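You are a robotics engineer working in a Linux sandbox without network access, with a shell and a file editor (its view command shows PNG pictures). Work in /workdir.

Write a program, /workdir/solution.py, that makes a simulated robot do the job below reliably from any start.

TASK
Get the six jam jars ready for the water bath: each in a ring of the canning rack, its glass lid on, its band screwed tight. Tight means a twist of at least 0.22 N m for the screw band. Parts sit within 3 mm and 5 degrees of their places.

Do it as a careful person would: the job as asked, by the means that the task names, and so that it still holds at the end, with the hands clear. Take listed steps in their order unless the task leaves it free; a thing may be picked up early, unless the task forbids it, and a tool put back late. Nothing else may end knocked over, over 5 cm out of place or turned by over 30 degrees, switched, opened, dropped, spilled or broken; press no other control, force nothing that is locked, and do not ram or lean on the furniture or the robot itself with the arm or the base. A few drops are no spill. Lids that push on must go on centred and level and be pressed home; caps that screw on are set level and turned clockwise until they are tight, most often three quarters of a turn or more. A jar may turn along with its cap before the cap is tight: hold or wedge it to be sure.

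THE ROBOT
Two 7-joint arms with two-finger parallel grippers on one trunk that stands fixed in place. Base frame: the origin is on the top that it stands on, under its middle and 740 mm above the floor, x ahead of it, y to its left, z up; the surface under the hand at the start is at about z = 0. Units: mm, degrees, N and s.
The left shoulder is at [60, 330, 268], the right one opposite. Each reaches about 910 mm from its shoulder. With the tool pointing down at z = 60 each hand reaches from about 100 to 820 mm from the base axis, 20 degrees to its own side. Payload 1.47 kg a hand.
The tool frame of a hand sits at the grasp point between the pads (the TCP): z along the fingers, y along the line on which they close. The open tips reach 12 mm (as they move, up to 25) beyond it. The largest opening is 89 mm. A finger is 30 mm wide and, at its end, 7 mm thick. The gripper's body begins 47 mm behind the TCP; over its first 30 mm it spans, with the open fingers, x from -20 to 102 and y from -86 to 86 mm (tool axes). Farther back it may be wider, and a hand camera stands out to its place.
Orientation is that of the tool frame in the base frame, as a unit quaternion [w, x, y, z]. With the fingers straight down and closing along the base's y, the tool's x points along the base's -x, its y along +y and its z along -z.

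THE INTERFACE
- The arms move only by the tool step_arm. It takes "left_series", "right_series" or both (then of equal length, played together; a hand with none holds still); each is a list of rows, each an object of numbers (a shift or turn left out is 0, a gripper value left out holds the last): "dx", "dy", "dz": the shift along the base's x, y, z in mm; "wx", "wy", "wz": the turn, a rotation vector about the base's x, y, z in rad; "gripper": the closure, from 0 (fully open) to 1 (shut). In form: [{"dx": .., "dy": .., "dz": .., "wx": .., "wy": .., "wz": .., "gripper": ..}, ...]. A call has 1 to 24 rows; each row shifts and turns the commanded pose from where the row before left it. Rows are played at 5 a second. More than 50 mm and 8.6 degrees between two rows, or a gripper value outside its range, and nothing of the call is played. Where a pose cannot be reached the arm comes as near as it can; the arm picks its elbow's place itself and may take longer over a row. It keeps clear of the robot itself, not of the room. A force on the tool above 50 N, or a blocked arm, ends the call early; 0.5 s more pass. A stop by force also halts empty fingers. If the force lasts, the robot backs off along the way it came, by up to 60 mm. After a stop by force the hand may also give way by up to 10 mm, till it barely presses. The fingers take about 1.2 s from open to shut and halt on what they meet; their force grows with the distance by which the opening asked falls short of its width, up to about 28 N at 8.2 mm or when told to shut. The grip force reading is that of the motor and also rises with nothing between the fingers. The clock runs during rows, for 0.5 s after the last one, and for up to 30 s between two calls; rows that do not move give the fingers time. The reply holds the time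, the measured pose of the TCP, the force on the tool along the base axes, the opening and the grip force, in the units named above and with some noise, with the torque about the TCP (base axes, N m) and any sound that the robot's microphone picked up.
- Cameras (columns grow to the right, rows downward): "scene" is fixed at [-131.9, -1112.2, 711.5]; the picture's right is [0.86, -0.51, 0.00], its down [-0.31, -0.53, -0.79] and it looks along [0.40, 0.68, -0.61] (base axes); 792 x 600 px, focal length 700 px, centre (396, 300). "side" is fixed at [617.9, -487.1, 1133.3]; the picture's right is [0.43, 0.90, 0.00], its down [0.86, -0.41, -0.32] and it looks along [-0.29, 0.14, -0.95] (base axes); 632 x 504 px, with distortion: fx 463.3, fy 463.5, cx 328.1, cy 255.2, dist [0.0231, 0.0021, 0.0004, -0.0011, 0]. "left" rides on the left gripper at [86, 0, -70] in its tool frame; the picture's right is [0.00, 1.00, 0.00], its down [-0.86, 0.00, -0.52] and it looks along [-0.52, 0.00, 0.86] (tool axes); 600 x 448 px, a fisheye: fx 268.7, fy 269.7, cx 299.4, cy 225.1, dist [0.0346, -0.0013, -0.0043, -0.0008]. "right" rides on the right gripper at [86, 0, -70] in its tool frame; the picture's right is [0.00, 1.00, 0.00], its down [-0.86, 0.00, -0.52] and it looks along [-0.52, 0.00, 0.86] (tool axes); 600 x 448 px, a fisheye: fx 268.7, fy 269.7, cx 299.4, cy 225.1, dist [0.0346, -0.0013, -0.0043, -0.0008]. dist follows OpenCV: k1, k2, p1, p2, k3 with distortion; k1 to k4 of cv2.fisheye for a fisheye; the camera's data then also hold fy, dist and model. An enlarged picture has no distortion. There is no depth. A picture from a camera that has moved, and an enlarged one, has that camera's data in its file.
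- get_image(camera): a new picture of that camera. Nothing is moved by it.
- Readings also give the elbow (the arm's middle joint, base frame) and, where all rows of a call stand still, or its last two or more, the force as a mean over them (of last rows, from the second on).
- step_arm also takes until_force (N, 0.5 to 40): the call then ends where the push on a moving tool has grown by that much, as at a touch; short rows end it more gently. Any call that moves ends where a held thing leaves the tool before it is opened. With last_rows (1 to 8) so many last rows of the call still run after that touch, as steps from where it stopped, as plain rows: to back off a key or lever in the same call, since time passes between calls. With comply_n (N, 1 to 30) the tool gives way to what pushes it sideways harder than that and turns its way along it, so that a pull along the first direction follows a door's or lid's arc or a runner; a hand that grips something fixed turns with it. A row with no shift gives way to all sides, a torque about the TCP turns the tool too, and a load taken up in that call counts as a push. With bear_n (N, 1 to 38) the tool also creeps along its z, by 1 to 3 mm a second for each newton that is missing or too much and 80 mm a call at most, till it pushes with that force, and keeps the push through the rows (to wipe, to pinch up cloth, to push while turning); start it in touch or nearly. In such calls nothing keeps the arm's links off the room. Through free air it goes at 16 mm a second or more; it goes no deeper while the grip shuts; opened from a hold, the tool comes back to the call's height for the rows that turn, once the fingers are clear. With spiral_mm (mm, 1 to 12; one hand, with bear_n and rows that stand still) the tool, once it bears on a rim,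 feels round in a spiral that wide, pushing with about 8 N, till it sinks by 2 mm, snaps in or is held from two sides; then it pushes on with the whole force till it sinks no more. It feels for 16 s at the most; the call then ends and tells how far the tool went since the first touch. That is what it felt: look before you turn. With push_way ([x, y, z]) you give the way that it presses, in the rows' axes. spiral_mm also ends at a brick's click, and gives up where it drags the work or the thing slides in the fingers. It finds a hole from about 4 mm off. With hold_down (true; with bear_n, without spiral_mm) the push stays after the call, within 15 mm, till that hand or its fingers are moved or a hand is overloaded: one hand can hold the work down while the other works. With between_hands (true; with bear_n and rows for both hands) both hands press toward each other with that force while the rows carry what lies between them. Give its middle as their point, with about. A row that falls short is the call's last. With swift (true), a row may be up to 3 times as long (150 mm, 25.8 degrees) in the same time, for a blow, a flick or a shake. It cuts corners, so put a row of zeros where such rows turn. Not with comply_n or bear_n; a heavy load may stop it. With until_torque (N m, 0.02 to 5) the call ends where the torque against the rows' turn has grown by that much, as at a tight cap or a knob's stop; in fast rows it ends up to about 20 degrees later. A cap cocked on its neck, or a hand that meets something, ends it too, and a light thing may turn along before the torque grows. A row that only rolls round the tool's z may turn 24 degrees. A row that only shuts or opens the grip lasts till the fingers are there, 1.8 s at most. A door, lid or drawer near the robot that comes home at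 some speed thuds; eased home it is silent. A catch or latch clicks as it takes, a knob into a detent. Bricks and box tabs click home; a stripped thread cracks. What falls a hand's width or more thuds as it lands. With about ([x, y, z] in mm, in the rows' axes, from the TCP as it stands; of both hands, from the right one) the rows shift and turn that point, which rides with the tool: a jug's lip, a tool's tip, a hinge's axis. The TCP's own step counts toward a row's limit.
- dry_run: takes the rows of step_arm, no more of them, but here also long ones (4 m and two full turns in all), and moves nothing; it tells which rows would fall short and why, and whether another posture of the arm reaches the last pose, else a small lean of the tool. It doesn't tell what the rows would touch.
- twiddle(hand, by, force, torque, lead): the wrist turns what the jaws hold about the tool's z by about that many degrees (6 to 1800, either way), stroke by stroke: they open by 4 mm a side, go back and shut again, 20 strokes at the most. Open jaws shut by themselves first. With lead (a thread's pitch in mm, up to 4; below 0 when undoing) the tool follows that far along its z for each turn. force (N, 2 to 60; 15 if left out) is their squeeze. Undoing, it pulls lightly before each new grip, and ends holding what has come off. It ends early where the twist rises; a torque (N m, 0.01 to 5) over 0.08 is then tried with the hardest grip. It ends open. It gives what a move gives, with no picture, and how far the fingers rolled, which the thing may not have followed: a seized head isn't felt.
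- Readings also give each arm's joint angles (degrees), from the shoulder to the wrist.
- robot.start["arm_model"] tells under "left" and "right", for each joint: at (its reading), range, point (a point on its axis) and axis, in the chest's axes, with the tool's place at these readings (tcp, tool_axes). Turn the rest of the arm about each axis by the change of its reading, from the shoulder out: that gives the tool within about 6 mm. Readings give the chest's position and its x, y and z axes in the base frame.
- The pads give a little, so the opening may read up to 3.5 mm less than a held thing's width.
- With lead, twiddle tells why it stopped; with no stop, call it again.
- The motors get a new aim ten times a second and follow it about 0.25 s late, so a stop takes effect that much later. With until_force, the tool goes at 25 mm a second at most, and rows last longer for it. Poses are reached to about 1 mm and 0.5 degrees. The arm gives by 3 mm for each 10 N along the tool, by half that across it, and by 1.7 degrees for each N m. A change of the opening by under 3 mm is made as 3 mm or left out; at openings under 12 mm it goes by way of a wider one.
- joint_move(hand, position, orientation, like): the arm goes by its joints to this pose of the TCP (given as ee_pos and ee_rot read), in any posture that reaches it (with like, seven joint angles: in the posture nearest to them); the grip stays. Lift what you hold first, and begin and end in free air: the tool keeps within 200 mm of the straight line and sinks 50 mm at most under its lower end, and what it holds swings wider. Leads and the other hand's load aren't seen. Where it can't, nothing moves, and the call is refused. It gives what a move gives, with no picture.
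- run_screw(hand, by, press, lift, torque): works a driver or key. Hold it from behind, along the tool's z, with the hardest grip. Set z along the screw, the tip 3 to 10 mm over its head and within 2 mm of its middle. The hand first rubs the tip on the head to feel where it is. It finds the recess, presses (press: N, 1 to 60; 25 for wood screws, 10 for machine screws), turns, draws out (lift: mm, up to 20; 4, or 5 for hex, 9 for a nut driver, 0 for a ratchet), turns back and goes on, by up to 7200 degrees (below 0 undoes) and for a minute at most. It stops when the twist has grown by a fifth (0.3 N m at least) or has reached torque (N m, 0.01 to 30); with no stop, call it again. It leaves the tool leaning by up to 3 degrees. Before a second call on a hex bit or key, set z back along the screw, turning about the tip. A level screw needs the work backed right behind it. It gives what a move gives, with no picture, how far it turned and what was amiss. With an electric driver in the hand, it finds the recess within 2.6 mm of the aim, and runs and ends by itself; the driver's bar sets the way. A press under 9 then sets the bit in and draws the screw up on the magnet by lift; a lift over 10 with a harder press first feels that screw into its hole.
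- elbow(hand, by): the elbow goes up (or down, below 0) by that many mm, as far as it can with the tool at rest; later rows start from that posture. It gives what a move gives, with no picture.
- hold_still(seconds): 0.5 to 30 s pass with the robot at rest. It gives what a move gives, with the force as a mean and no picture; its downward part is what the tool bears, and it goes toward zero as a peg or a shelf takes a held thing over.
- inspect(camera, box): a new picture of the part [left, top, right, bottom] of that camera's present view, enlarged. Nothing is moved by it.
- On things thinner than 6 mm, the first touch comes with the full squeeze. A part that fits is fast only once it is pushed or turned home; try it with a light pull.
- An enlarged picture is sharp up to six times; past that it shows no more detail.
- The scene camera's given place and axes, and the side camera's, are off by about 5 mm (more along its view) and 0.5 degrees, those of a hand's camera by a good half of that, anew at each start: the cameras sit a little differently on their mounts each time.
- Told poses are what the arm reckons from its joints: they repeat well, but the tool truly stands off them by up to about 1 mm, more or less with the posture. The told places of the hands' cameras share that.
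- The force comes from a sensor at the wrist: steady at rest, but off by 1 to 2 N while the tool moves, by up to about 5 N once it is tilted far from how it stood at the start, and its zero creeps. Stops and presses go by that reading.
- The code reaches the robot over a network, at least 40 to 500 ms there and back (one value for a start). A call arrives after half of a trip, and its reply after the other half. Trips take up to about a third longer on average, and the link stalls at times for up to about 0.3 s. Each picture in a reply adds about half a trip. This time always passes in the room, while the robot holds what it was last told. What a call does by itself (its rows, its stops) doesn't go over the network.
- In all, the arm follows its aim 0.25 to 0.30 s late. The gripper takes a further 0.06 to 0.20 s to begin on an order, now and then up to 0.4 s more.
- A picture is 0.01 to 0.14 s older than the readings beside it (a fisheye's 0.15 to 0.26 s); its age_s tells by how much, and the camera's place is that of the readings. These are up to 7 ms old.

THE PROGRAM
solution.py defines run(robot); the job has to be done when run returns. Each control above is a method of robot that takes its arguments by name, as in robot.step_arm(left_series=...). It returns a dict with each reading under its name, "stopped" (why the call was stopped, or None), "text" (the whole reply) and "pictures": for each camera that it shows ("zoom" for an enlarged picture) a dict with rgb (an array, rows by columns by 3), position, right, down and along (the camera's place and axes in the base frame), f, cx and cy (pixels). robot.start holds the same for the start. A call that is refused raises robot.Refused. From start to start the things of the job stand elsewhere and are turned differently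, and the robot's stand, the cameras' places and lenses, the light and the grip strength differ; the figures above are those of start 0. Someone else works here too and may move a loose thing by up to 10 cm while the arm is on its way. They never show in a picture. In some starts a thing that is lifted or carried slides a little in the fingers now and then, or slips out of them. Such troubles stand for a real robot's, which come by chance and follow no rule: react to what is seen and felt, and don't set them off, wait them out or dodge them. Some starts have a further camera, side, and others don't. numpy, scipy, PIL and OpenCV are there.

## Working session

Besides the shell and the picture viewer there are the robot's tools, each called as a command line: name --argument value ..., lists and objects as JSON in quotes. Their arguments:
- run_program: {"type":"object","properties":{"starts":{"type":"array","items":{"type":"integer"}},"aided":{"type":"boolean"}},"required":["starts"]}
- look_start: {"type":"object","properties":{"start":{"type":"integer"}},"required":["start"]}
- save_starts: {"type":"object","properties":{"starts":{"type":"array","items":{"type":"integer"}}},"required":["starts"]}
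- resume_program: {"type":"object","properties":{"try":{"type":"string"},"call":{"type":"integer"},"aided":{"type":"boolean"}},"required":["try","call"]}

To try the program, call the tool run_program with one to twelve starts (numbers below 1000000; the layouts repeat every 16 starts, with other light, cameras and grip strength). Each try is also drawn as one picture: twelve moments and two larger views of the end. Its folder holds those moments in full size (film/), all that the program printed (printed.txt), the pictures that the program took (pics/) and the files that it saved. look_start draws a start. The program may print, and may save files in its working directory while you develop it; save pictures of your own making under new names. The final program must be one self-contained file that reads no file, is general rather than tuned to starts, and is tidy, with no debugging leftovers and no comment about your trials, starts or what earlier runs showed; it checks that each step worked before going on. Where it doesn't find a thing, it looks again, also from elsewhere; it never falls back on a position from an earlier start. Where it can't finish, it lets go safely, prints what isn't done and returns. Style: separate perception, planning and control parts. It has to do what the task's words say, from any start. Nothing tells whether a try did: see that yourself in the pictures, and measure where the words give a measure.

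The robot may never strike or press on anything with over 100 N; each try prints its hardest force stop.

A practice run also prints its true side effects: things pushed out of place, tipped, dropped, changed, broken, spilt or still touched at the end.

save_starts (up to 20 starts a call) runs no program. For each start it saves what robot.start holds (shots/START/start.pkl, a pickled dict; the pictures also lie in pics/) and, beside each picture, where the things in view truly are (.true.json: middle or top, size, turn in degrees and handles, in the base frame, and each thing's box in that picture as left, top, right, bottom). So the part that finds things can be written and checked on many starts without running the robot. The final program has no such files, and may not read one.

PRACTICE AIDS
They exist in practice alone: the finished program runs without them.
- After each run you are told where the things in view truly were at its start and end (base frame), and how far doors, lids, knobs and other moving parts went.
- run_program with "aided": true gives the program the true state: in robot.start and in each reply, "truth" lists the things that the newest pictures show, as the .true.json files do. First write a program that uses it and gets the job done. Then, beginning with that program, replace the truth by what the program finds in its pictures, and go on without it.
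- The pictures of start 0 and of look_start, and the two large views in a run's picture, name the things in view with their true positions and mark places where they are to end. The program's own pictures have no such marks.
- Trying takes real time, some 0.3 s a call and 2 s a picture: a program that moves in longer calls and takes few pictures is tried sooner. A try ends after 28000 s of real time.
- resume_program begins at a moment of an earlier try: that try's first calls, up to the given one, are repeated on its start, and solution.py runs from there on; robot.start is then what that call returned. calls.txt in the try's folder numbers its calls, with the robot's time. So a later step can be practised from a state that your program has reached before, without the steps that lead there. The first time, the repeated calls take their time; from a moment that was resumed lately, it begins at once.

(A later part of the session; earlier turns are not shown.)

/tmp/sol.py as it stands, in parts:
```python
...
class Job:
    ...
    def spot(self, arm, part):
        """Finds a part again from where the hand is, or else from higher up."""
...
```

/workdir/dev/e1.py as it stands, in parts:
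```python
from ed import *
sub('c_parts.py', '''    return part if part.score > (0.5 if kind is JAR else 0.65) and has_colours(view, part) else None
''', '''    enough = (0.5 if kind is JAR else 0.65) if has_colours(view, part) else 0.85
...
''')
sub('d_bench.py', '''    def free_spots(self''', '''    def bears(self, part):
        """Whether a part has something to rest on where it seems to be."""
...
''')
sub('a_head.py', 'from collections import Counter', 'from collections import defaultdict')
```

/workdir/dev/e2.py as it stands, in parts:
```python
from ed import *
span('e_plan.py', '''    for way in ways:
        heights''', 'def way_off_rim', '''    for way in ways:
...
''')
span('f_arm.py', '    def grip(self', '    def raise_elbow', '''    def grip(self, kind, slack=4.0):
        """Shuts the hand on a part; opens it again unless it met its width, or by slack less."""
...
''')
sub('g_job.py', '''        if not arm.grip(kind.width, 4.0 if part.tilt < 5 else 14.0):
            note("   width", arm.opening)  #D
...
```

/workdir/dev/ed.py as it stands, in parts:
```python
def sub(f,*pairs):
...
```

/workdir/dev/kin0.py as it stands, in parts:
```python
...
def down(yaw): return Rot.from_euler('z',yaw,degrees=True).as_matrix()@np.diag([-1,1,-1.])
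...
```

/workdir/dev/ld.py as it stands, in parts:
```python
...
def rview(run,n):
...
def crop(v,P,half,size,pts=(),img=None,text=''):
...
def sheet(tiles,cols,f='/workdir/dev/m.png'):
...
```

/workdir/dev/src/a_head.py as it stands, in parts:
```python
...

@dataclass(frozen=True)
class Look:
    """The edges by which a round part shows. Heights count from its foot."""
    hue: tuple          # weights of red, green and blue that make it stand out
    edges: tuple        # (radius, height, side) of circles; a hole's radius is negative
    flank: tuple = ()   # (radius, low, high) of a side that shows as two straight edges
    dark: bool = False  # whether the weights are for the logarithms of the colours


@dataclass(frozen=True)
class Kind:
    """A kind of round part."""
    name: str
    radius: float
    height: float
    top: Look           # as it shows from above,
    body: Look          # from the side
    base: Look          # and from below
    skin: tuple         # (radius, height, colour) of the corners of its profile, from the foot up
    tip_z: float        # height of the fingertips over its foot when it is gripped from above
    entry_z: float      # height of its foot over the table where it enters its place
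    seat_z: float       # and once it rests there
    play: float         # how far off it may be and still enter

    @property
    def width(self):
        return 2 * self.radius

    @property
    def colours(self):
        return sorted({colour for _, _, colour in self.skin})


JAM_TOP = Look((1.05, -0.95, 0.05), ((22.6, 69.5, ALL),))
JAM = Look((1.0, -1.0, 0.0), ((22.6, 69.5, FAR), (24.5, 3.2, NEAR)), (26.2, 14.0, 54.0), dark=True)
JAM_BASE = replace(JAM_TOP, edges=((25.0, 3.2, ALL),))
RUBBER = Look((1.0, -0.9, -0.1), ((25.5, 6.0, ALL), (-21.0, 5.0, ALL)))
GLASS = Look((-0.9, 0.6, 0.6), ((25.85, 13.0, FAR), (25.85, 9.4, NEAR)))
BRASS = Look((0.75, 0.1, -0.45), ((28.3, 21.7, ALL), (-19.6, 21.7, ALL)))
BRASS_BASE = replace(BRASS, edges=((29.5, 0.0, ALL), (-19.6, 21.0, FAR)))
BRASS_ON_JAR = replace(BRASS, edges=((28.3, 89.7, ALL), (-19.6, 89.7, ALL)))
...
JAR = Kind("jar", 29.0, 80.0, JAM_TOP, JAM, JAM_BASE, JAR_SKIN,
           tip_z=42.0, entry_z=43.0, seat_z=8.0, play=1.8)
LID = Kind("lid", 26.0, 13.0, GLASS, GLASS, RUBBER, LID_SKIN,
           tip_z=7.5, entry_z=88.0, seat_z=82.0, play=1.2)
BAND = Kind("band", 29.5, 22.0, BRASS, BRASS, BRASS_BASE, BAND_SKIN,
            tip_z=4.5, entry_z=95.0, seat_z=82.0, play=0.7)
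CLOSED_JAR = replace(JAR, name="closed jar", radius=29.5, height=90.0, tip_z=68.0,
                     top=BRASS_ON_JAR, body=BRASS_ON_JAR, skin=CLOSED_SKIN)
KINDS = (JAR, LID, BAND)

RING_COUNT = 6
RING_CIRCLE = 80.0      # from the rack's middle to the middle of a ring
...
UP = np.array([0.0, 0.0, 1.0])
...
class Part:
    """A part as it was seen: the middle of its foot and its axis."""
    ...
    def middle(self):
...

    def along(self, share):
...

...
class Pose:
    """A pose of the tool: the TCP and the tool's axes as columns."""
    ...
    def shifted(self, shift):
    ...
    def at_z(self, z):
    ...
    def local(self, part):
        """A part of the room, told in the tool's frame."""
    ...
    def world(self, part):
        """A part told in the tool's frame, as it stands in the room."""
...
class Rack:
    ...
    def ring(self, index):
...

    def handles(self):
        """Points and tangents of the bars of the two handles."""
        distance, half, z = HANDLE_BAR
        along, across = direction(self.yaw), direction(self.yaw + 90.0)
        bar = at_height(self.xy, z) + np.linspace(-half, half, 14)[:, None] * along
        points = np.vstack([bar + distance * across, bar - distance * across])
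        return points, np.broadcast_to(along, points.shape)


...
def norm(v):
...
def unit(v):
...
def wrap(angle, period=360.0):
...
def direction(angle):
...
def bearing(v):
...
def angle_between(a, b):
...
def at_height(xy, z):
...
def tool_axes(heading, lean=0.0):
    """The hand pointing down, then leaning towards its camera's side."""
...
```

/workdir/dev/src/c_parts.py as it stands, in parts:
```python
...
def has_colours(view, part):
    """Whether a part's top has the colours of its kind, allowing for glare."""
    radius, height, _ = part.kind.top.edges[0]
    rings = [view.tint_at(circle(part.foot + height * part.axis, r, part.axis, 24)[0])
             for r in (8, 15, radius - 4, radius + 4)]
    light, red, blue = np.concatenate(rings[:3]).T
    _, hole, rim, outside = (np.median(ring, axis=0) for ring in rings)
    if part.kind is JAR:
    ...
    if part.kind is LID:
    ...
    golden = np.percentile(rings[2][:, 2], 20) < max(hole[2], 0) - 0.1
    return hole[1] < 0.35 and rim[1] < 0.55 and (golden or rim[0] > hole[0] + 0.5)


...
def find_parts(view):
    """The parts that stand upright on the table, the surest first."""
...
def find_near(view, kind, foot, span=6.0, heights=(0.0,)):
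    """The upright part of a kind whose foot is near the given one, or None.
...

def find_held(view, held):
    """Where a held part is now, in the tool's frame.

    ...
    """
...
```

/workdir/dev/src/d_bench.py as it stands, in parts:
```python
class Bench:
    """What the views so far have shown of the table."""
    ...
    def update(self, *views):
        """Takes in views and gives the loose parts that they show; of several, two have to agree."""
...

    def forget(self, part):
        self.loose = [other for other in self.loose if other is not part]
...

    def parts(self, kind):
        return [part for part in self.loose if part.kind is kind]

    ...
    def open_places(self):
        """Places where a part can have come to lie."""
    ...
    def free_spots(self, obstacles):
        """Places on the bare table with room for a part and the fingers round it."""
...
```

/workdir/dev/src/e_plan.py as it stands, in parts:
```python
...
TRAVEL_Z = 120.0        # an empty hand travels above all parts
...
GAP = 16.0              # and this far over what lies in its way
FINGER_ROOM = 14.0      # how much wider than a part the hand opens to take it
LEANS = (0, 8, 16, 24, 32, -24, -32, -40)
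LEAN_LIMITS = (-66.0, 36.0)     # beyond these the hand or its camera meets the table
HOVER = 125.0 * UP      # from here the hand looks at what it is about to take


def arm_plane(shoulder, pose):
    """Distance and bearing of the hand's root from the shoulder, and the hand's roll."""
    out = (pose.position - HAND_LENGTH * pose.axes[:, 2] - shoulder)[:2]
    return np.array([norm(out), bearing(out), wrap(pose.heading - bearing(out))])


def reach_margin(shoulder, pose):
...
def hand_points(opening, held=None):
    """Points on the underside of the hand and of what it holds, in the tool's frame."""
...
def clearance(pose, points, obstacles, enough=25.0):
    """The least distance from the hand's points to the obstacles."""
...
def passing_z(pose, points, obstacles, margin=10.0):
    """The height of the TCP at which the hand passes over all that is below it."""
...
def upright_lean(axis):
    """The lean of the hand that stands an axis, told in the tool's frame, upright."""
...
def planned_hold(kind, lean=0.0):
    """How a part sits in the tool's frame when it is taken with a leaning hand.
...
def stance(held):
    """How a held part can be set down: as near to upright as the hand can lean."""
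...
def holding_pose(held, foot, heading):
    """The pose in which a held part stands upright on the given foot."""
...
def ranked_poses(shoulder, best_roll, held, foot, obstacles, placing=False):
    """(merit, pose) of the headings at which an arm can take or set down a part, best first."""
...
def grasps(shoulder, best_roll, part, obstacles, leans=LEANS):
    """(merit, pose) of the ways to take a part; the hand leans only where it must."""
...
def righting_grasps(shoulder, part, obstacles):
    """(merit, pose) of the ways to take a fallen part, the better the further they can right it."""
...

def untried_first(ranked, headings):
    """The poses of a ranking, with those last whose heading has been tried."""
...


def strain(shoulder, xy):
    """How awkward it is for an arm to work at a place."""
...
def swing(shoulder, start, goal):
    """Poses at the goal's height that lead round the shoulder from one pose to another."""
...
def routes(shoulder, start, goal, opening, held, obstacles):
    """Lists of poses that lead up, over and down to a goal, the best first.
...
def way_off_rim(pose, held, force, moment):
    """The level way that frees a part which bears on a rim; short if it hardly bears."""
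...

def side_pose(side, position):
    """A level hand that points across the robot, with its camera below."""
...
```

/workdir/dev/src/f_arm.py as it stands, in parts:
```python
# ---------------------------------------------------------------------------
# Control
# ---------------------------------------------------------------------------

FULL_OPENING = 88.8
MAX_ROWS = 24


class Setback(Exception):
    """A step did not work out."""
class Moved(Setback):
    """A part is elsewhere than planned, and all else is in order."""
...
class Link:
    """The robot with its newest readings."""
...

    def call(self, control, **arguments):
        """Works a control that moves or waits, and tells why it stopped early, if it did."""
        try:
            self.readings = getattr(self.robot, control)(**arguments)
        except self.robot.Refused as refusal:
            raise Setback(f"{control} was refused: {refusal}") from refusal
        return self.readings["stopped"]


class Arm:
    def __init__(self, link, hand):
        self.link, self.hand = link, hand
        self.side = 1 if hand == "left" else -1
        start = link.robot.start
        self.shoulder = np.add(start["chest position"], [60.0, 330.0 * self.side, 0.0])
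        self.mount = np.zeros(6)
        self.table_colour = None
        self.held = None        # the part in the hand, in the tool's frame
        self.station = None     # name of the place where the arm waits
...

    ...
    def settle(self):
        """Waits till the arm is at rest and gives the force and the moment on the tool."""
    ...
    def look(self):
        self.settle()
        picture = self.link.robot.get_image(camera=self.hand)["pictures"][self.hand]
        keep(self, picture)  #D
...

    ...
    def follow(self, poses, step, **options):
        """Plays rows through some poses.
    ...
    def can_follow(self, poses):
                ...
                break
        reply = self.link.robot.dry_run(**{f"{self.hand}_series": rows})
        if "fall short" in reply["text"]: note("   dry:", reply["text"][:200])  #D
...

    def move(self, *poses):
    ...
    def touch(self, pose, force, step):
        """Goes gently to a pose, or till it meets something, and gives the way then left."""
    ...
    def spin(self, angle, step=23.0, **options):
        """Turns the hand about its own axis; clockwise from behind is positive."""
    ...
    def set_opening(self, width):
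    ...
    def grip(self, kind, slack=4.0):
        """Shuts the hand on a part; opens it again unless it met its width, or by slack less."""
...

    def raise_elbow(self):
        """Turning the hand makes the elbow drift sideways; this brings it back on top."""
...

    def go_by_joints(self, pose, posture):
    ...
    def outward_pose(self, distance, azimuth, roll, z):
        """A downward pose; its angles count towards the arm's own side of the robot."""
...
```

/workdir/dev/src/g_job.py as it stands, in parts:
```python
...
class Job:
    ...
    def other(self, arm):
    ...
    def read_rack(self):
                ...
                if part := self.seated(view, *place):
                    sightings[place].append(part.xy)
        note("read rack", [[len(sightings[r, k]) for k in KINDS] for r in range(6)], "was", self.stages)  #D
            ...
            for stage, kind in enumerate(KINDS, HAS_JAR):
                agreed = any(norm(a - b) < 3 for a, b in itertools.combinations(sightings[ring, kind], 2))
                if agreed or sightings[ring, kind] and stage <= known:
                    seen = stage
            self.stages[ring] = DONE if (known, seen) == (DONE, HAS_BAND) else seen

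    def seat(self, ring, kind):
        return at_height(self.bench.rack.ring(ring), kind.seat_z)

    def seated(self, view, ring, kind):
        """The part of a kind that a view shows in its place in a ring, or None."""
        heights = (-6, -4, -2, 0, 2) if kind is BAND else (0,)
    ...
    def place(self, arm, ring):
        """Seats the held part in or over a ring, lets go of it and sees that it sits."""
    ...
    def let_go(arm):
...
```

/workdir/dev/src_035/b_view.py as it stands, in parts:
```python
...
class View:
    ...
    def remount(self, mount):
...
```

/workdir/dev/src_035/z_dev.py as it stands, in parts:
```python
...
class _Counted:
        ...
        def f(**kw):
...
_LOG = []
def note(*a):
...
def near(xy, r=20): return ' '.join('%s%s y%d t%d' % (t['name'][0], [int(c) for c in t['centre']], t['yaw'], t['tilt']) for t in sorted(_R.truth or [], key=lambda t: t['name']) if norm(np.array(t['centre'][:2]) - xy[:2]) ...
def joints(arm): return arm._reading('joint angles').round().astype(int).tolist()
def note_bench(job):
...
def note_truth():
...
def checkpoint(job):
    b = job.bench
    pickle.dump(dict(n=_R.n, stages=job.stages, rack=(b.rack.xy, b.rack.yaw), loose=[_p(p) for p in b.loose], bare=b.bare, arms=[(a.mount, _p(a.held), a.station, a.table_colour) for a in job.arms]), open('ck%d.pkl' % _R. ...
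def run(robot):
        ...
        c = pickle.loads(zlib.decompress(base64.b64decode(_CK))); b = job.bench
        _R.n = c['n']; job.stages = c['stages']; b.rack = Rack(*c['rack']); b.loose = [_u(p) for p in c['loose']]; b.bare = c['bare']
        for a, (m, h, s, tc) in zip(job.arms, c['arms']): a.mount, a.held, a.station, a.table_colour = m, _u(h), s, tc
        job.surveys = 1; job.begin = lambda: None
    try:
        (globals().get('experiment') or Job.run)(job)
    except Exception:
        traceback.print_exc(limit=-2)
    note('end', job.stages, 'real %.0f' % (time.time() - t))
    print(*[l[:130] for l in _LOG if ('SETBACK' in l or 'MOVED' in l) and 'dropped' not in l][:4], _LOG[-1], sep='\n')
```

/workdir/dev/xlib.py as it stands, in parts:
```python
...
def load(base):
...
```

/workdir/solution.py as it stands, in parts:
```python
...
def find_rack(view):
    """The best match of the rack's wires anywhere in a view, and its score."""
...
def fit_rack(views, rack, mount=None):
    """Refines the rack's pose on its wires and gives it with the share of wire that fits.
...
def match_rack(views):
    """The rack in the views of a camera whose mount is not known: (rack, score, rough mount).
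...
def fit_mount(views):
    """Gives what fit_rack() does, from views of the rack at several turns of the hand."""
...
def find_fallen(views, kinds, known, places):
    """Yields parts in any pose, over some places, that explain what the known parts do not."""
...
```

```bash
cd /workdir/dev; cat > t24.py <<'E'
from ld import *
bad=tot=0
for D in sorted(glob.glob('/workdir/runs/'+sys.argv[1])):
    if not os.path.exists(D+'/log.txt'): continue
    run=os.path.basename(D); L=open(D+'/log.txt').read().split('\n'); ns=sorted(int(os.path.basename(f)[1:-4]) for f in glob.glob(D+'/v*.pkl'))
    for i,l in enumerate(L):
        if 'read rack' not in l: continue
        n=int(l[1:].split()[0]); vs=[rview(run,m) for m in [m for m in ns if m<=n][-3:]]
        x,y,yaw,_=map(float,re.findall(r'-?\d+\.?\d*',L[i-1].split('rack')[1])); 
        ck=pickle.load(open(glob.glob(D+'/ck*.pkl')[0],'rb')); rack=Rack(np.array([x,y]),ck['rack'][1]+wrap(yaw-ck['rack'][1],180))
        T=[t for v in vs for t in v.truth]
        for r in range(6):
            seen=0
            for st,kind in enumerate(KINDS,1):
                S=[p.xy for v in vs if (p:=find_near(v,kind,at_height(rack.ring(r),kind.seat_z),heights=(-6,-4,-2,0,2) if kind is BAND else (0,)))]
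                if any(norm(a-b)<3 for a,b in itertools.combinations(S,2)): seen=st
            nr={t['name'][0]:(t['centre'][2],t['tilt']) for t in T if norm(np.array(t['centre'][:2])-rack.ring(r))<25}
            true=0 if not('r' in nr and abs(nr['r'][0]-48)<2) else 1 if not('g' in nr and abs(nr['g'][0]-88.5)<2) else 3 if 's' in nr else 2
            tot+=1
            if seen!=true and (true,seen)!=(2,3): bad+=1; print(run,n,r,'seen',seen,'true',true,nr)
print(bad,tot)
E
python3 t24.py '03[2-5]*[02468]' > o1.txt 2>&1 & python3 t24.py '03[2-5]*[13579]' > o2.txt 2>&1; wait; tail -n 15 o1.txt o2.txt
```

```text
==> o1.txt <==
033_start32 106 1 seen 1 true 0 {'r': (66.0, 67)}
033_start32 130 1 seen 1 true 0 {'r': (65.0, 59)}
035_start40 485 5 seen 0 true 3 {'r': (48.0, 0), 'g': (89.0, 0), 's': (93.0, 0)}
035_start40 559 5 seen 0 true 3 {'r': (48.0, 0), 'g': (89.0, 0), 's': (93.0, 0)}
035_start40 618 5 seen 0 true 3 {'r': (48.0, 0), 'g': (89.0, 0), 's': (93.0, 0)}
035_start40 676 5 seen 0 true 3 {'r': (48.0, 0), 'g': (89.0, 0), 's': (93.0, 0)}
6 552

==> o2.txt <==
035_start55 744 5 seen 0 true 3 {'r': (48.0, 0), 'g': (89.0, 0), 's': (93.0, 0)}
1 510
```

```bash
cd /workdir/dev; cat > t25.py <<'E'
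from ld import *
tiles=[]
for run,n,r,kind in (('033_start32',106,1,JAR),('033_start32',130,1,JAR),('035_start40',485,5,BAND),('035_start55',744,5,BAND)):
    D='/workdir/runs/'+run; L=open(D+'/log.txt').read().split('\n'); ns=sorted(int(os.path.basename(f)[1:-4]) for f in glob.glob(D+'/v*.pkl'))
    i=[i for i,l in enumerate(L) if 'read rack' in l and l.startswith('[%d '%n)][0]; print(L[i])
    x,y,yaw,_=map(float,re.findall(r'-?\d+\.?\d*',L[i-1].split('rack')[1])); ck=pickle.load(open(glob.glob(D+'/ck*.pkl')[0],'rb')); rack=Rack(np.array([x,y]),ck['rack'][1]+wrap(yaw-ck['rack'][1],180))
    for m in [m for m in ns if m<=n][-3:]:
        v=rview(run,m); seat=at_height(rack.ring(r),kind.seat_z); p=find_near(v,kind,seat,heights=(-6,-4,-2,0,2) if kind is BAND else (0,))
        print(run,m,p and (p.foot-seat,round(p.score,2),has_colours(v,p))); tiles.append(crop(v,at_height(seat,88),60,240))
sheet(tiles,6)
E
python3 t25.py
```

```text
[106 219s] read rack [0, 1, 0, 0, 0, 0] was [0, 0, 0, 0, 0, 0]
033_start32 97 (array([-3.71,  3.93,  0.  ]), 0.55, np.True_)
033_start32 102 (array([-3.23,  2.23,  0.  ]), 0.66, np.True_)
033_start32 106 None
[130 261s] read rack [0, 1, 0, 0, 0, 0] was [0, 1, 0, 0, 0, 0]
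033_start32 122 (array([3.29, 4.17, 0.  ]), 0.57, np.True_)
033_start32 126 None
033_start32 130 (array([5.29, 3.74, 0.  ]), 0.57, np.True_)
[485 805s] read rack [[0, 0, 3], [0, 0, 3], [0, 0, 3], [0, 0, 2], [0, 0, 2], [0, 0, 1]] was [0, 3, 3, 3, 3, 3]
035_start40 477 None
035_start40 481 None
035_start40 485 (array([ 0.64, -0.82, -0.6 ]), 0.99, np.True_)
[744 1303s] read rack [[0, 0, 3], [0, 0, 2], [0, 0, 3], [0, 0, 3], [0, 0, 2], [0, 0, 1]] was [4, 0, 3, 3, 3, 3]
035_start55 735 None
035_start55 739 (array([ 1.35,  0.32, -0.03]), 0.98, np.True_)
035_start55 744 None
```

View /workdir/dev/m.png

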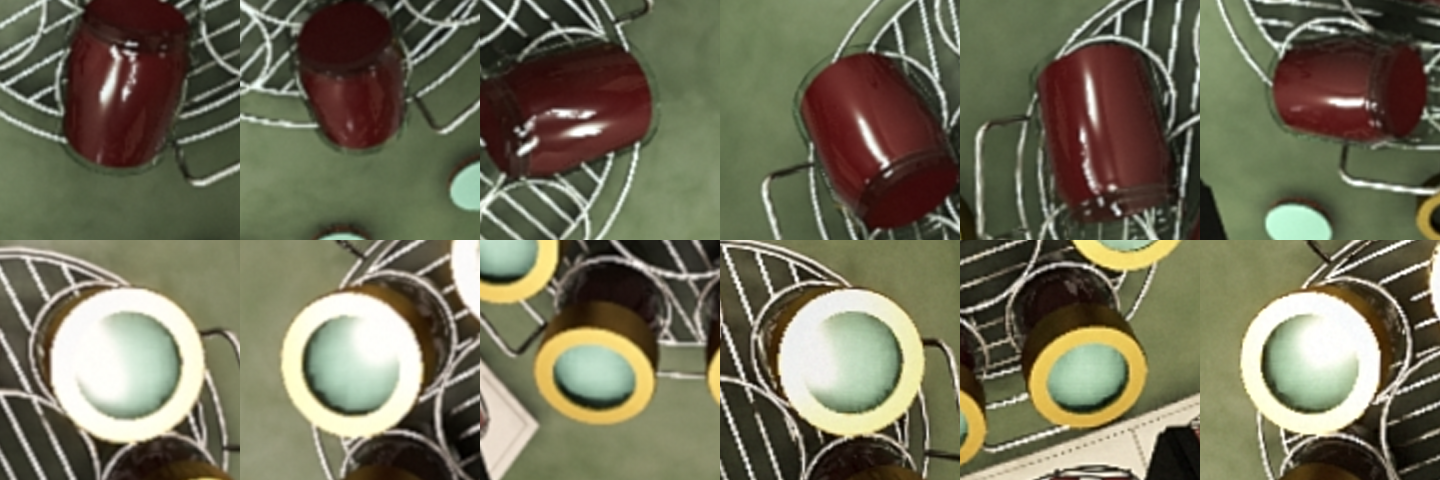

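```bash
cd /workdir/dev; cat > e3.py <<'E'
from ed import *
sub('c_parts.py', '(golden or rim[0] > hole[0] + 0.5)', '(golden or rim[0] > min(hole[0], outside[0]) + 0.5)',
'def find_held(view', '''def agree(sightings):
    """Whether two of some sightings plainly show a part in the same place."""
    return any(norm(a.xy - b.xy) < 3 and a.score + b.score > 1.5
               for a, b in itertools.combinations(sightings, 2))


def find_held(view''')
sub('g_job.py', 'sightings[place].append(part.xy)', 'sightings[place].append(part)',
'''                agreed = any(norm(a - b) < 3 for a, b in itertools.combinations(sightings[ring, kind], 2))
                if agreed or sightings[ring, kind] and stage <= known:
''', '''                if sightings[ring, kind] and (stage <= known or agree(sightings[ring, kind])):
''')
E
python3 e3.py; sed -i 's/S=\[p.xy for/S=[p for/; s/if any(norm(a-b)<3 for a,b in itertools.combinations(S,2))/if agree(S)/' t24.py
python3 t24.py '03[2-5]*[02468]' > o1.txt 2>&1 & python3 t24.py '03[2-5]*[13579]' > o2.txt 2>&1; wait; tail -n 15 o1.txt o2.txt
cat > t26.py <<'E'
from ld import *
# false loose parts over all views of some runs
tot=bad=0
for D in sorted(glob.glob('/workdir/runs/'+sys.argv[1])):
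    if not os.path.exists(D+'/log.txt'): continue
    run=os.path.basename(D); cks=sorted((pickle.load(open(f,'rb')) for f in glob.glob(D+'/ck*.pkl')),key=lambda c:c['n'])
    known=[p for c in cks for p in c['loose']]
    for n in sorted(int(os.path.basename(f)[1:-4]) for f in glob.glob(D+'/v*.pkl'))[:40]:
        v=rview(run,n); a=cks[0]['arms'][v.name=='right']; v.remount(a[0]); v.table_colour=a[3]
        for p in find_parts(v):
            if norm(p.xy-cks[0]['rack'][0])<124 or v.held: continue
            tot+=1
            if not any(k==p.kind.name and norm(f[:2]-p.xy)<12 for k,f,_ in known): bad+=1; print(run,n,p.kind.name,p.xy,round(p.score,2))
print(bad,tot)
E
python3 t26.py '032*[02468]' > o1.txt 2>&1 & python3 t26.py '032*[13579]' > o2.txt 2>&1; wait; tail -n 15 o1.txt o2.txt
```

```text
==> o1.txt <==
0 552

==> o2.txt <==
0 510
==> o1.txt <==
0 1022

==> o2.txt <==
032_start41 218 lid [383.18 372.53] 0.97
032_start41 222 lid [384.2  374.25] 0.97
032_start41 226 lid [383.37 373.69] 0.97
3 869
```

```bash
cd /workdir/dev; cp -r src src_036pre; cat build.py; cat > e4.py <<'E'
from ed import *
import os
sub('a_head.py', '''    def handles(self):''', '''    def seat(self, ring, kind):
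        """Where the foot of a kind of part rests in or over a ring."""
        return at_height(self.ring(ring), kind.seat_z)

    def handles(self):''',
'''KINDS = (JAR, LID, BAND)
''', '''KINDS = (JAR, LID, BAND)
BASES = {LID: JAR, BAND: LID}       # what a part is centred on
''')
sub('d_bench.py', '''    def forget(self, part):''', '''    def follow_rack(self, view):
        """Takes over where a view shows the rack; its rings keep their numbers."""
        rack, share, _ = fit_rack([view], self.rack)
        if share < 0.3:
            moved, moved_share, _ = fit_rack([view], find_rack(view)[0])
            if moved_share > share + 0.1:
                rack, share = moved, moved_share
        note("   rack", rack.xy, round(rack.yaw, 2), round(share, 2))  #D
        if share > 0.12:
            self.rack = Rack(rack.xy, self.rack.yaw + wrap(rack.yaw - self.rack.yaw, 180.0))

    def seated(self, view, ring, kind):
        """The part of a kind that a view shows in its place in a ring, or None."""
        heights = (-6, -4, -2, 0, 2) if kind is BAND else (0,)
        return find_near(view, kind, self.rack.seat(ring, kind), heights=heights)

    def forget(self, part):''')

sub('e_plan.py', '''HOVER = 125.0 * UP      # from here the hand looks at what it is about to take
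''', '''HOVER = 125.0 * UP      # from here the hand looks at what it is about to take
MIDDLE = np.array([330.0, 0.0])     # both arms reach the table round here
MAX_SETBACKS = 8        # for each ring

# How far a ring has got, what it then lacks and how high it is filled.
EMPTY, HAS_JAR, HAS_LID, HAS_BAND, DONE = range(5)
LACKS = ("has no jar", "has no lid", "has no band", "has a band that is not tight")
LEVELS = (0.0, 88.0, 95.0, 104.0, 98.0)
''')
s=open('src/e_plan.py').read().rstrip('\n')
open('src/e_plan.py','w').write(s+'''


@dataclass
class Transfer:
    """A way for an arm to get a loose part to a ring."""
    cost: float
    arm: "Arm"
    part: Part
    ring: int
    leans: tuple    # with which the arm can seat the part; with none, it passes the part on


class Plan:
    """How far the job has got, what went wrong on the way, and what is best done next."""

    def __init__(self, arms, bench):
        self.arms, self.bench = arms, bench
        self.stages = [EMPTY] * RING_COUNT
        self.setbacks = [0.0] * RING_COUNT
        self.mishaps = []       # (arm, place) of each thing that an arm could not get at
        self.bumps = []         # grasps on the way to which a hand met something

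    def known_parts(self):
        racked = [Part(kind, at_height(self.bench.rack.ring(ring),
                                       min(kind.seat_z, LEVELS[stage] - kind.height)))
                  for ring, stage in enumerate(self.stages) for kind in KINDS[:stage]]
        return self.bench.loose + racked

    def missing_kinds(self):
        """The kinds of which not all parts are accounted for."""
        known = [part.kind for part in self.known_parts()]
        kinds = [kind for kind in KINDS if known.count(kind) + known.count(CLOSED_JAR) < RING_COUNT]
        return [CLOSED_JAR, *kinds] if len(kinds) == len(KINDS) else kinds

    def obstacles(self, arm, apart_from=None):
        """What an arm must keep off; the robot wants extra room round its other shoulder."""
        things = self.bench.obstacles([LEVELS[stage] for stage in self.stages], apart_from)
        return np.vstack([things, [*arm.partner.shoulder[:2], 140.0, 600.0]])

    def effort(self, arm, xy):
        mishaps = sum(who is arm and norm(where - xy) < 35 for who, where in self.mishaps)
        return strain(arm.shoulder, xy) + 8 * mishaps

    def nearest_arm(self, xy):
        return min(self.arms,
                   key=lambda arm: self.effort(arm, xy) + norm(arm.shoulder[:2] - xy) / 1000)

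    def bumped_headings(self, xy):
        return [bump.heading for bump in self.bumps if norm(bump.position[:2] - xy) < 35]

    def next_rings(self):
        """The rings that are furthest behind and not yet given up."""
        rings = [ring for ring in range(RING_COUNT)
                 if self.stages[ring] < DONE and self.setbacks[ring] < MAX_SETBACKS]
        return [ring for ring in rings if all(self.stages[ring] <= self.stages[r] for r in rings)]

    def transfers(self, arm, parts, rings):
        """Yields the ways in which an arm can get each of some parts to each of some rings."""
        seating = {}
        for kind, ring in itertools.product({part.kind for part in parts}, rings):
            seat, obstacles = self.bench.rack.seat(ring, kind), self.obstacles(arm, ring)
            seating[kind, ring] = tuple(lean for lean in LEANS if ranked_poses(
                arm.shoulder, arm.roll, planned_hold(kind, lean), seat, obstacles, placing=True))
        for part in parts:
            obstacles = self.obstacles(arm, part)
            ranked = {leans: grasps(arm.shoulder, arm.roll, part, obstacles, leans or LEANS)
                      for leans in {(), *seating.values()}}
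            for ring in rings:
                for leans in filter(ranked.get, {(), seating[part.kind, ring]}):
                    onward = self.effort(arm, self.bench.rack.ring(ring)) if leans else 14
                    cost = self.effort(arm, part.xy) + onward - ranked[leans][0][0] / 4
                    yield Transfer(cost, arm, part, ring, leans)

    def next_transfer(self, parts, rings):
        """The first transfer of the least awkward pairing of parts and rings, or None."""
        costs, best = np.full((len(parts), len(rings)), 999.0), {}
        for arm in self.arms:
            for transfer in self.transfers(arm, parts, rings):
                pair = parts.index(transfer.part), rings.index(transfer.ring)
                if transfer.cost < costs[pair]:
                    costs[pair], best[pair] = transfer.cost, transfer
        paired = [best[pair] for pair in zip(*linear_sum_assignment(costs)) if pair in best]
        return min(paired, key=lambda t: t.cost + 2 * (t.arm.station == "parked"), default=None)

    def next_screw(self, rings):
        """The arm that is to turn the next band, and the ring of that band."""
        def cost(choice):
            arm, ring = choice
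            return (self.effort(arm, self.bench.rack.ring(ring))
                    + norm(arm.shoulder[:2] - self.bench.rack.xy) / 500
                    + 2 * (arm.station == "standing by"))

        return min(itertools.product(self.arms, rings), key=cost)

    def righting(self, part):
        """The arm that is to take a fallen part, and its grasps; there may be none."""
        xy = part.middle[:2]
        ranked = {arm: righting_grasps(arm.shoulder, part, self.obstacles(arm, part))
                  for arm in self.arms}
        note("   righting", [round(float(r[0][0]), 1) for r in ranked.values() if r])  #D
        arm = min(filter(ranked.get, self.arms), default=self.arms[0],
                  key=lambda arm: self.effort(arm, xy) - ranked[arm][0][0])
        return arm, untried_first(ranked[arm], self.bumped_headings(xy))


''')

sub('f_arm.py', '''# Control
''', '''# Control: the arms
''', '''MAX_ROWS = 24
''', '''MAX_ROWS = 24
HIGH_Z = 330.0          # the hand clears all things from here on
PARKED_POSTURE = (-80.0, -15.0, 0.0, 116.0, 0.0, 79.0, 0.0)
''', '''    def call(self, control, **arguments):
        """Works a control that moves or waits, and tells why it stopped early, if it did."""
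        try:
            self.readings = getattr(self.robot, control)(**arguments)
        except self.robot.Refused as refusal:
            raise Setback(f"{control} was refused: {refusal}") from refusal
        return self.readings["stopped"]
''', '''    def ask(self, control, **arguments):
        try:
            return getattr(self.robot, control)(**arguments)
        except self.robot.Refused as refusal:
            raise Setback(f"{control} was refused: {refusal}") from refusal

    def call(self, control, **arguments):
        """Works a control that moves or waits, and tells why it stopped early, if it did."""
        self.readings = self.ask(control, **arguments)
        return self.readings["stopped"]
''', '''class Arm:
    def __init__''', '''class Arm:
    """An arm with its hand and its camera."""

    def __init__''', '''        self.mount = np.zeros(6)
        self.table_colour = None
''', '''        self.partner = None     # the other arm
        self.mount = np.zeros(6)
        self.table_colour = None
''', 'self.link.robot.get_image(camera=self.hand)', 'self.link.ask("get_image", camera=self.hand)',
'self.link.robot.dry_run(**{', 'self.link.ask("dry_run", **{',
'''    def raise_elbow(self):''', '''    def let_go(self):
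        self.set_opening(self.held.kind.width + 8)
        self.held = None
        self.move(self.pose.shifted(0.8 * HOVER))

    def raise_elbow(self):''')
s=open('src/f_arm.py').read().rstrip('\n')
open('src/f_arm.py','w').write(s+'''

    def rise(self, z):
        """Lifts the hand to a height, drawing it in where it cannot go straight up."""
        pose = self.pose
        if pose.position[2] < z - 5:
            inward = unit(at_height(self.shoulder + [350, 0, 0] - pose.position, 0))
            free = pose.at_z(np.clip(pose.position[2], 150, z))
            ways = [(free, pose.at_z(z).shifted(by * inward)) for by in (0, 50, 100, 200)]
            with suppress(OutOfReach):
                self.move(*next(filter(self.can_follow, ways), ways[-1]))

    def park(self):
        """Takes the hand out of the other's way, to its own side of the table."""
        if self.station != "parked":
            self.rise(HIGH_Z)
            self.go_by_joints(self.outward_pose(400, 80, 0, HIGH_Z + 20), PARKED_POSTURE)
            self.station = "parked"


''')
os.remove('src/g_job.py')
E
python3 e4.py
cat > src/g_skills.py <<'E'
# ---------------------------------------------------------------------------
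# Control: looking about, handling and screwing
# ---------------------------------------------------------------------------

LOOK_Z = 230.0          # from here a hand's camera has the whole rack in view
# (distance, azimuth, roll) of the survey's views, from the arm's own side inwards.
SURVEY = ((380, 85, 90), (400, 45, 90), (400, 0, 90), (380, -45, -90), (330, -62, -130))

TIGHT = 0.42            # N m; a band keeps only part of the twist that it was turned with
TWIST_PER_DEGREE = 0.08
STROKE = 300.0          # degrees that the wrist can turn a band by
BAND_GRIP_Z = 102.0     # the fingers then stay above the jar's shoulder and turn the band alone
HOLD_Z = 222.0          # a level hand clears the racked jars here
LEVEL_POSTURE = (0.0, 15.0, 20.0, 135.0, 105.0, 75.0, 25.0)


class Skill:
    """What all skills share: the plan, and getting a hand about without touching anything."""

    def __init__(self, plan):
        self.plan, self.arms, self.bench = plan, plan.arms, plan.bench

    def travel(self, arm, xy, choices):
        """Goes to the first pose of the first choice of poses that the arm can follow.

        Gives the last pose of that choice; xy is the place that the choices are for.
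        """
        choices, obstacles = list(itertools.islice(choices, 20)), self.plan.obstacles(arm)
        for untwist in (arm.raise_elbow, arm.park) if choices else ():
            untwist()
            with suppress(OutOfReach):
                for poses in choices:
                    if way := self._way_to(arm, poses, obstacles):
                        if arm.held: note("   way", *[p.position.astype(int).tolist() for p in way[::-3][::-1]])  #D
                        arm.move(*way)
                        return poses[-1]
            note("   NO WAY", len(choices), joints(arm))  #D
        self.plan.mishaps.append((arm, xy))
        raise Setback(f"the {arm.hand} hand finds no free way")

    @staticmethod
    def _way_to(arm, poses, obstacles):
        ways = routes(arm.shoulder, arm.pose, poses[0], arm.opening, arm.held, obstacles)
        return next((way for way in itertools.islice(ways, 2)
                     if arm.can_follow([*way, *poses[1:]])), None)

    def hover(self, arm, xy, poses):
        """Goes over the first of some poses that the arm can get to, and gives that pose."""
        return self.travel(arm, xy, [(pose.shifted(HOVER), pose) for pose in poses])


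class Lookout(Skill):
    """Takes the hands' cameras to where they see what has to be known."""

    def __init__(self, plan):
        super().__init__(plan)
        self.surveys = 0

    def take_stock(self):
        """Finds the rack and the loose parts; where some are missing, looks from elsewhere."""
        for arm in self.arms:
            arm.rise(HIGH_Z + 20)
        for _ in range(2):
            if self.bench.rack is None or self.plan.missing_kinds():
                for view in self.survey():
                    self.bench.update(view)
                note_bench(self)  #D

    def survey(self):
        """Gives views of the whole table from both hands, each time from other places."""
        shift = wrap(self.surveys * 0.8, 2.0)
        self.surveys += 1
        views = {arm: [] for arm in self.arms}
        for arm in self.arms:
            arm.partner.park()
            arm.park()
            arm.set_opening(FULL_OPENING)
            for distance, azimuth, roll in SURVEY:
                goal = arm.outward_pose(distance + 110 * abs(shift), azimuth + 12 * abs(shift),
                                        roll + 25 * shift, HIGH_Z)
                arm.move(*swing(arm.shoulder, arm.pose, goal))
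                views[arm].append(arm.look())
            arm.table_colour = np.median([view.table_colour for view in views[arm]], axis=0)
        if self.bench.rack is None:
            self.locate_rack(views)
        for arm in self.arms:
            for view in views[arm]:
                view.remount(arm.mount)
        return [view for arm in self.arms for view in views[arm]]

    def locate_rack(self, views):
        """Finds the rack in each arm's views, and by it how the cameras sit on their mounts."""
        best = 0.4
        for arm in self.arms:
            rack, score, mount = match_rack(views[arm])
            note("rough", arm.hand, mount, score, rack)  #D
            if score > 0.4:
                arm.mount = mount
            if score > best:
                best, self.bench.rack = score, rack
        if self.bench.rack is None:
            raise Setback("the rack is not to be seen")
        for arm in reversed(self.arms):
            with suppress(Setback):
                self.calibrate(arm)

    def calibrate(self, arm):
        """Refines the mount of a hand's camera on four close views of the empty rack."""
        out = self.bench.rack.xy - arm.shoulder[:2]
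        if norm(out) > 760:
            return
        arm.partner.park()
        centre = arm.shoulder[:2] + unit(out) * np.clip(norm(out), 290, 570)
        views = []
        for roll, aside, z in ((-135, 60, 250), (-45, -60, 160), (45, 60, 250), (135, -60, 160)):
            axes = tool_axes(bearing(out) + arm.side * roll)
            self.travel(arm, centre, [[Pose(at_height(centre, z) + aside * axes[:, 1], axes)]])
            views.append(arm.look())
        rack, share, mount = fit_mount(views)
        note("calibrated", arm.hand, mount, share, rack)  #D
        if share > 0.55:
            self.bench.rack, arm.mount = rack, mount

    def views_of(self, arm, xy):
        """Yields views of a place from above, from one side after the other."""
        out = xy - arm.shoulder[:2]
        over = at_height(arm.shoulder[:2] + unit(out) * np.clip(norm(out), 230, 600), LOOK_Z)
        tried = []
        for _ in range(3):
            rolls = sorted(range(-150, 151, 30), key=lambda r: abs(r - arm.roll))
            poses = [Pose(over, tool_axes(bearing(out) + roll)) for roll in rolls
                     if all(abs(wrap(bearing(out) + roll - t)) > 80 for t in tried)]
            choices = [[pose.shifted(up * UP)] for up in (0, 100) for pose in poses]
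            tried.append(self.travel(arm, xy, choices).heading)
            yield arm.look()

    def inspect(self, xy):
        """Looks at a place from three sides, takes in the loose parts there and gives the views."""
        arm = self.plan.nearest_arm(xy)
        arm.partner.park()
        views = list(self.views_of(arm, xy))
        self.bench.update(*views)
        return views

    def read_rack(self):
        """Takes over how far each ring has got; on what is unexpected, two views have to agree."""
        sightings = defaultdict(list)
        for view in self.inspect(self.bench.rack.xy):
            self.bench.follow_rack(view)
            for place in itertools.product(range(RING_COUNT), KINDS):
                if part := self.bench.seated(view, *place):
                    sightings[place].append(part)
        note("read rack", [[len(sightings[r, k]) for k in KINDS] for r in range(6)], "was", self.plan.stages)  #D
        for ring, known in enumerate(self.plan.stages):
            seen = EMPTY
            for stage, kind in enumerate(KINDS, HAS_JAR):
                if sightings[ring, kind] and (stage <= known or agree(sightings[ring, kind])):
                    seen = stage
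            self.plan.stages[ring] = DONE if (known, seen) == (DONE, HAS_BAND) else seen

    def find_seated(self, arm, ring, kind):
        """Looks for a part in its ring, from where the hand is and then from other sides."""
        for view in itertools.chain([arm.look()], self.views_of(arm, self.bench.rack.ring(ring))):
            self.bench.follow_rack(view)
            if part := self.bench.seated(view, ring, kind):
                note("   seated", kind.name, part.foot - self.bench.rack.seat(ring, kind), "score %.2f" % part.score, near(part.foot))  #D
                return part
        raise Setback(f"no {kind.name} is to be seen in ring {ring + 1}")

    @staticmethod
    def check_hold(arm):
        """Measures how the held part sits in the fingers now, and gives the view."""
        view = arm.look()
        if not arm.gripping:
            raise Setback(f"the {arm.held.kind.name} is no longer in the hand")
        held = find_held(view, arm.held)
        note("   held", held.foot, "slid", held.foot - arm.held.foot, "turned %.1f" % angle_between(held.axis, arm.held.axis), "score %.2f" % held.score, joints(arm))  #D
        if held.score > 0.3:
            arm.held = held
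        return view

    def search(self, xy):
        """Looks for missing parts round a place, then all over; gives a fallen one, or None."""
        part = self._fallen_in(self.inspect(xy))
        if not part and self.plan.missing_kinds():
            views = self.survey()
            self.bench.update(*views)
            part = self._fallen_in(views)
            if not part and self.plan.missing_kinds():
                for view in views:
                    self.bench.update(view)
        if part and norm(part.middle[:2] - xy) > 80:
            part = self._fallen_in(self.inspect(part.middle[:2]))
        note_bench(self)  #D
        return part

    def _fallen_in(self, views):
        parts = find_fallen(views, self.plan.missing_kinds(), self.plan.known_parts(),
                            self.bench.open_places())
        part = next(filter(self.bench.bears, parts), None)
        note("FALLEN", [k.name for k in self.plan.missing_kinds()], part and (part.kind.name, part.middle.round().tolist(), round(part.tilt), "%.2f" % part.score, near(part.middle, 30)))  #D
        self.bench.fallen = [part] if part else []
        return part


class Handler(Skill):
    """Takes parts, seats them and sets them down."""

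    def __init__(self, plan, lookout):
        super().__init__(plan)
        self.lookout = lookout

    def pick(self, arm, part, leans):
        """Takes a loose part, following it if it has been moved."""
        kind, tried = part.kind, self.plan.bumped_headings(part.xy)
        arm.partner.park()
        arm.set_opening(kind.width + FINGER_ROOM)
        for _ in range(4):
            ranked = grasps(arm.shoulder, arm.roll, part, self.plan.obstacles(arm, part), leans)
            grasp = self.hover(arm, part.xy, untried_first(ranked, tried))
            seen = next((other for other in self.bench.update(arm.look())
                         if other.kind is kind and norm(other.xy - part.xy) < 45), None)
            if not seen:
                note("   not seen; gone", part not in self.bench.loose)  #D
                tried.append(grasp.heading)
                if part in self.bench.loose and len(tried) < 2:
                    continue
                self.bench.forget(part)
                raise Moved(f"a {kind.name} is no longer where it was seen")
            shift, part = seen.foot - part.foot, seen
            grasp = grasp.shifted(shift)
            room = clearance(grasp, hand_points(arm.opening), self.plan.obstacles(arm, part))
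            note("   pick", part.xy, "moved %.1f room %.1f score %.2f" % (norm(shift), room, part.score), "lean %.0f" % angle_between(grasp.axes[:, 2], -UP), joints(arm))  #D
            if norm(shift) < 10 and room > 1:
                self.take(arm, part, grasp)
                return
        raise Setback(f"the {kind.name} does not stay in one place")

    def take(self, arm, part, grasp):
        kind = part.kind
        arm.move(grasp.shifted((kind.height - kind.tip_z + 20) * UP))
        if arm.touch(grasp, 5.0, 5.0) > 2.5:
            self.plan.bumps.append(grasp)
            raise Setback(f"the fingers met something on their way round the {kind.name}")
        arm.grip(kind, slack=4.0 if part.tilt < 5 else 14.0)
        arm.held = arm.pose.local(part)
        arm.held.foot[1] = 0.0      # the fingers have centred it
        self.bench.forget(part)

    def place(self, arm, ring):
        """Seats the held part in or over a ring, lets go of it and sees that it sits."""
        kind, tried = arm.held.kind, []
        for _ in range(2):
            if self.feel_home(arm, self.sight(arm, ring, tried)):
                arm.let_go()
                self.lookout.find_seated(arm, ring, kind)
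                return
        raise Setback(f"the {kind.name} does not go home in ring {ring + 1}")

    def sight(self, arm, ring, tried):
        """Measures the held part and its place in one picture; gives the pose that seats it."""
        kind = arm.held.kind
        for wanted in (0.7, 0.6, 0.0, 0.0):
            planned = self.bring(arm, ring, tried)
            tried.append(planned.heading)
            view = self.lookout.check_hold(arm)
            self.bench.follow_rack(view)
            seat = self.bench.rack.seat(ring, kind)
            if kind in BASES:
                base = self.bench.seated(view, ring, BASES[kind])
                note("   base", base and (base.xy - seat[:2], "%.2f" % base.score))  #D
                if base is None or base.score < wanted:
                    continue
                seat = at_height(base.xy, kind.seat_z)
            pose = holding_pose(arm.held, seat, planned.heading)
            if norm(pose.position - planned.position) < 8:
                return pose
        raise Setback(f"the place for the {kind.name} in ring {ring + 1} is not plainly seen")

    def bring(self, arm, ring, tried):
        """Carries the held part to a ring, best from outside the rack; gives the seating pose.

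        A lid or band stops a little short, so that the camera sees the jar's top beside it.
        """
        rack, kind = self.bench.rack, arm.held.kind
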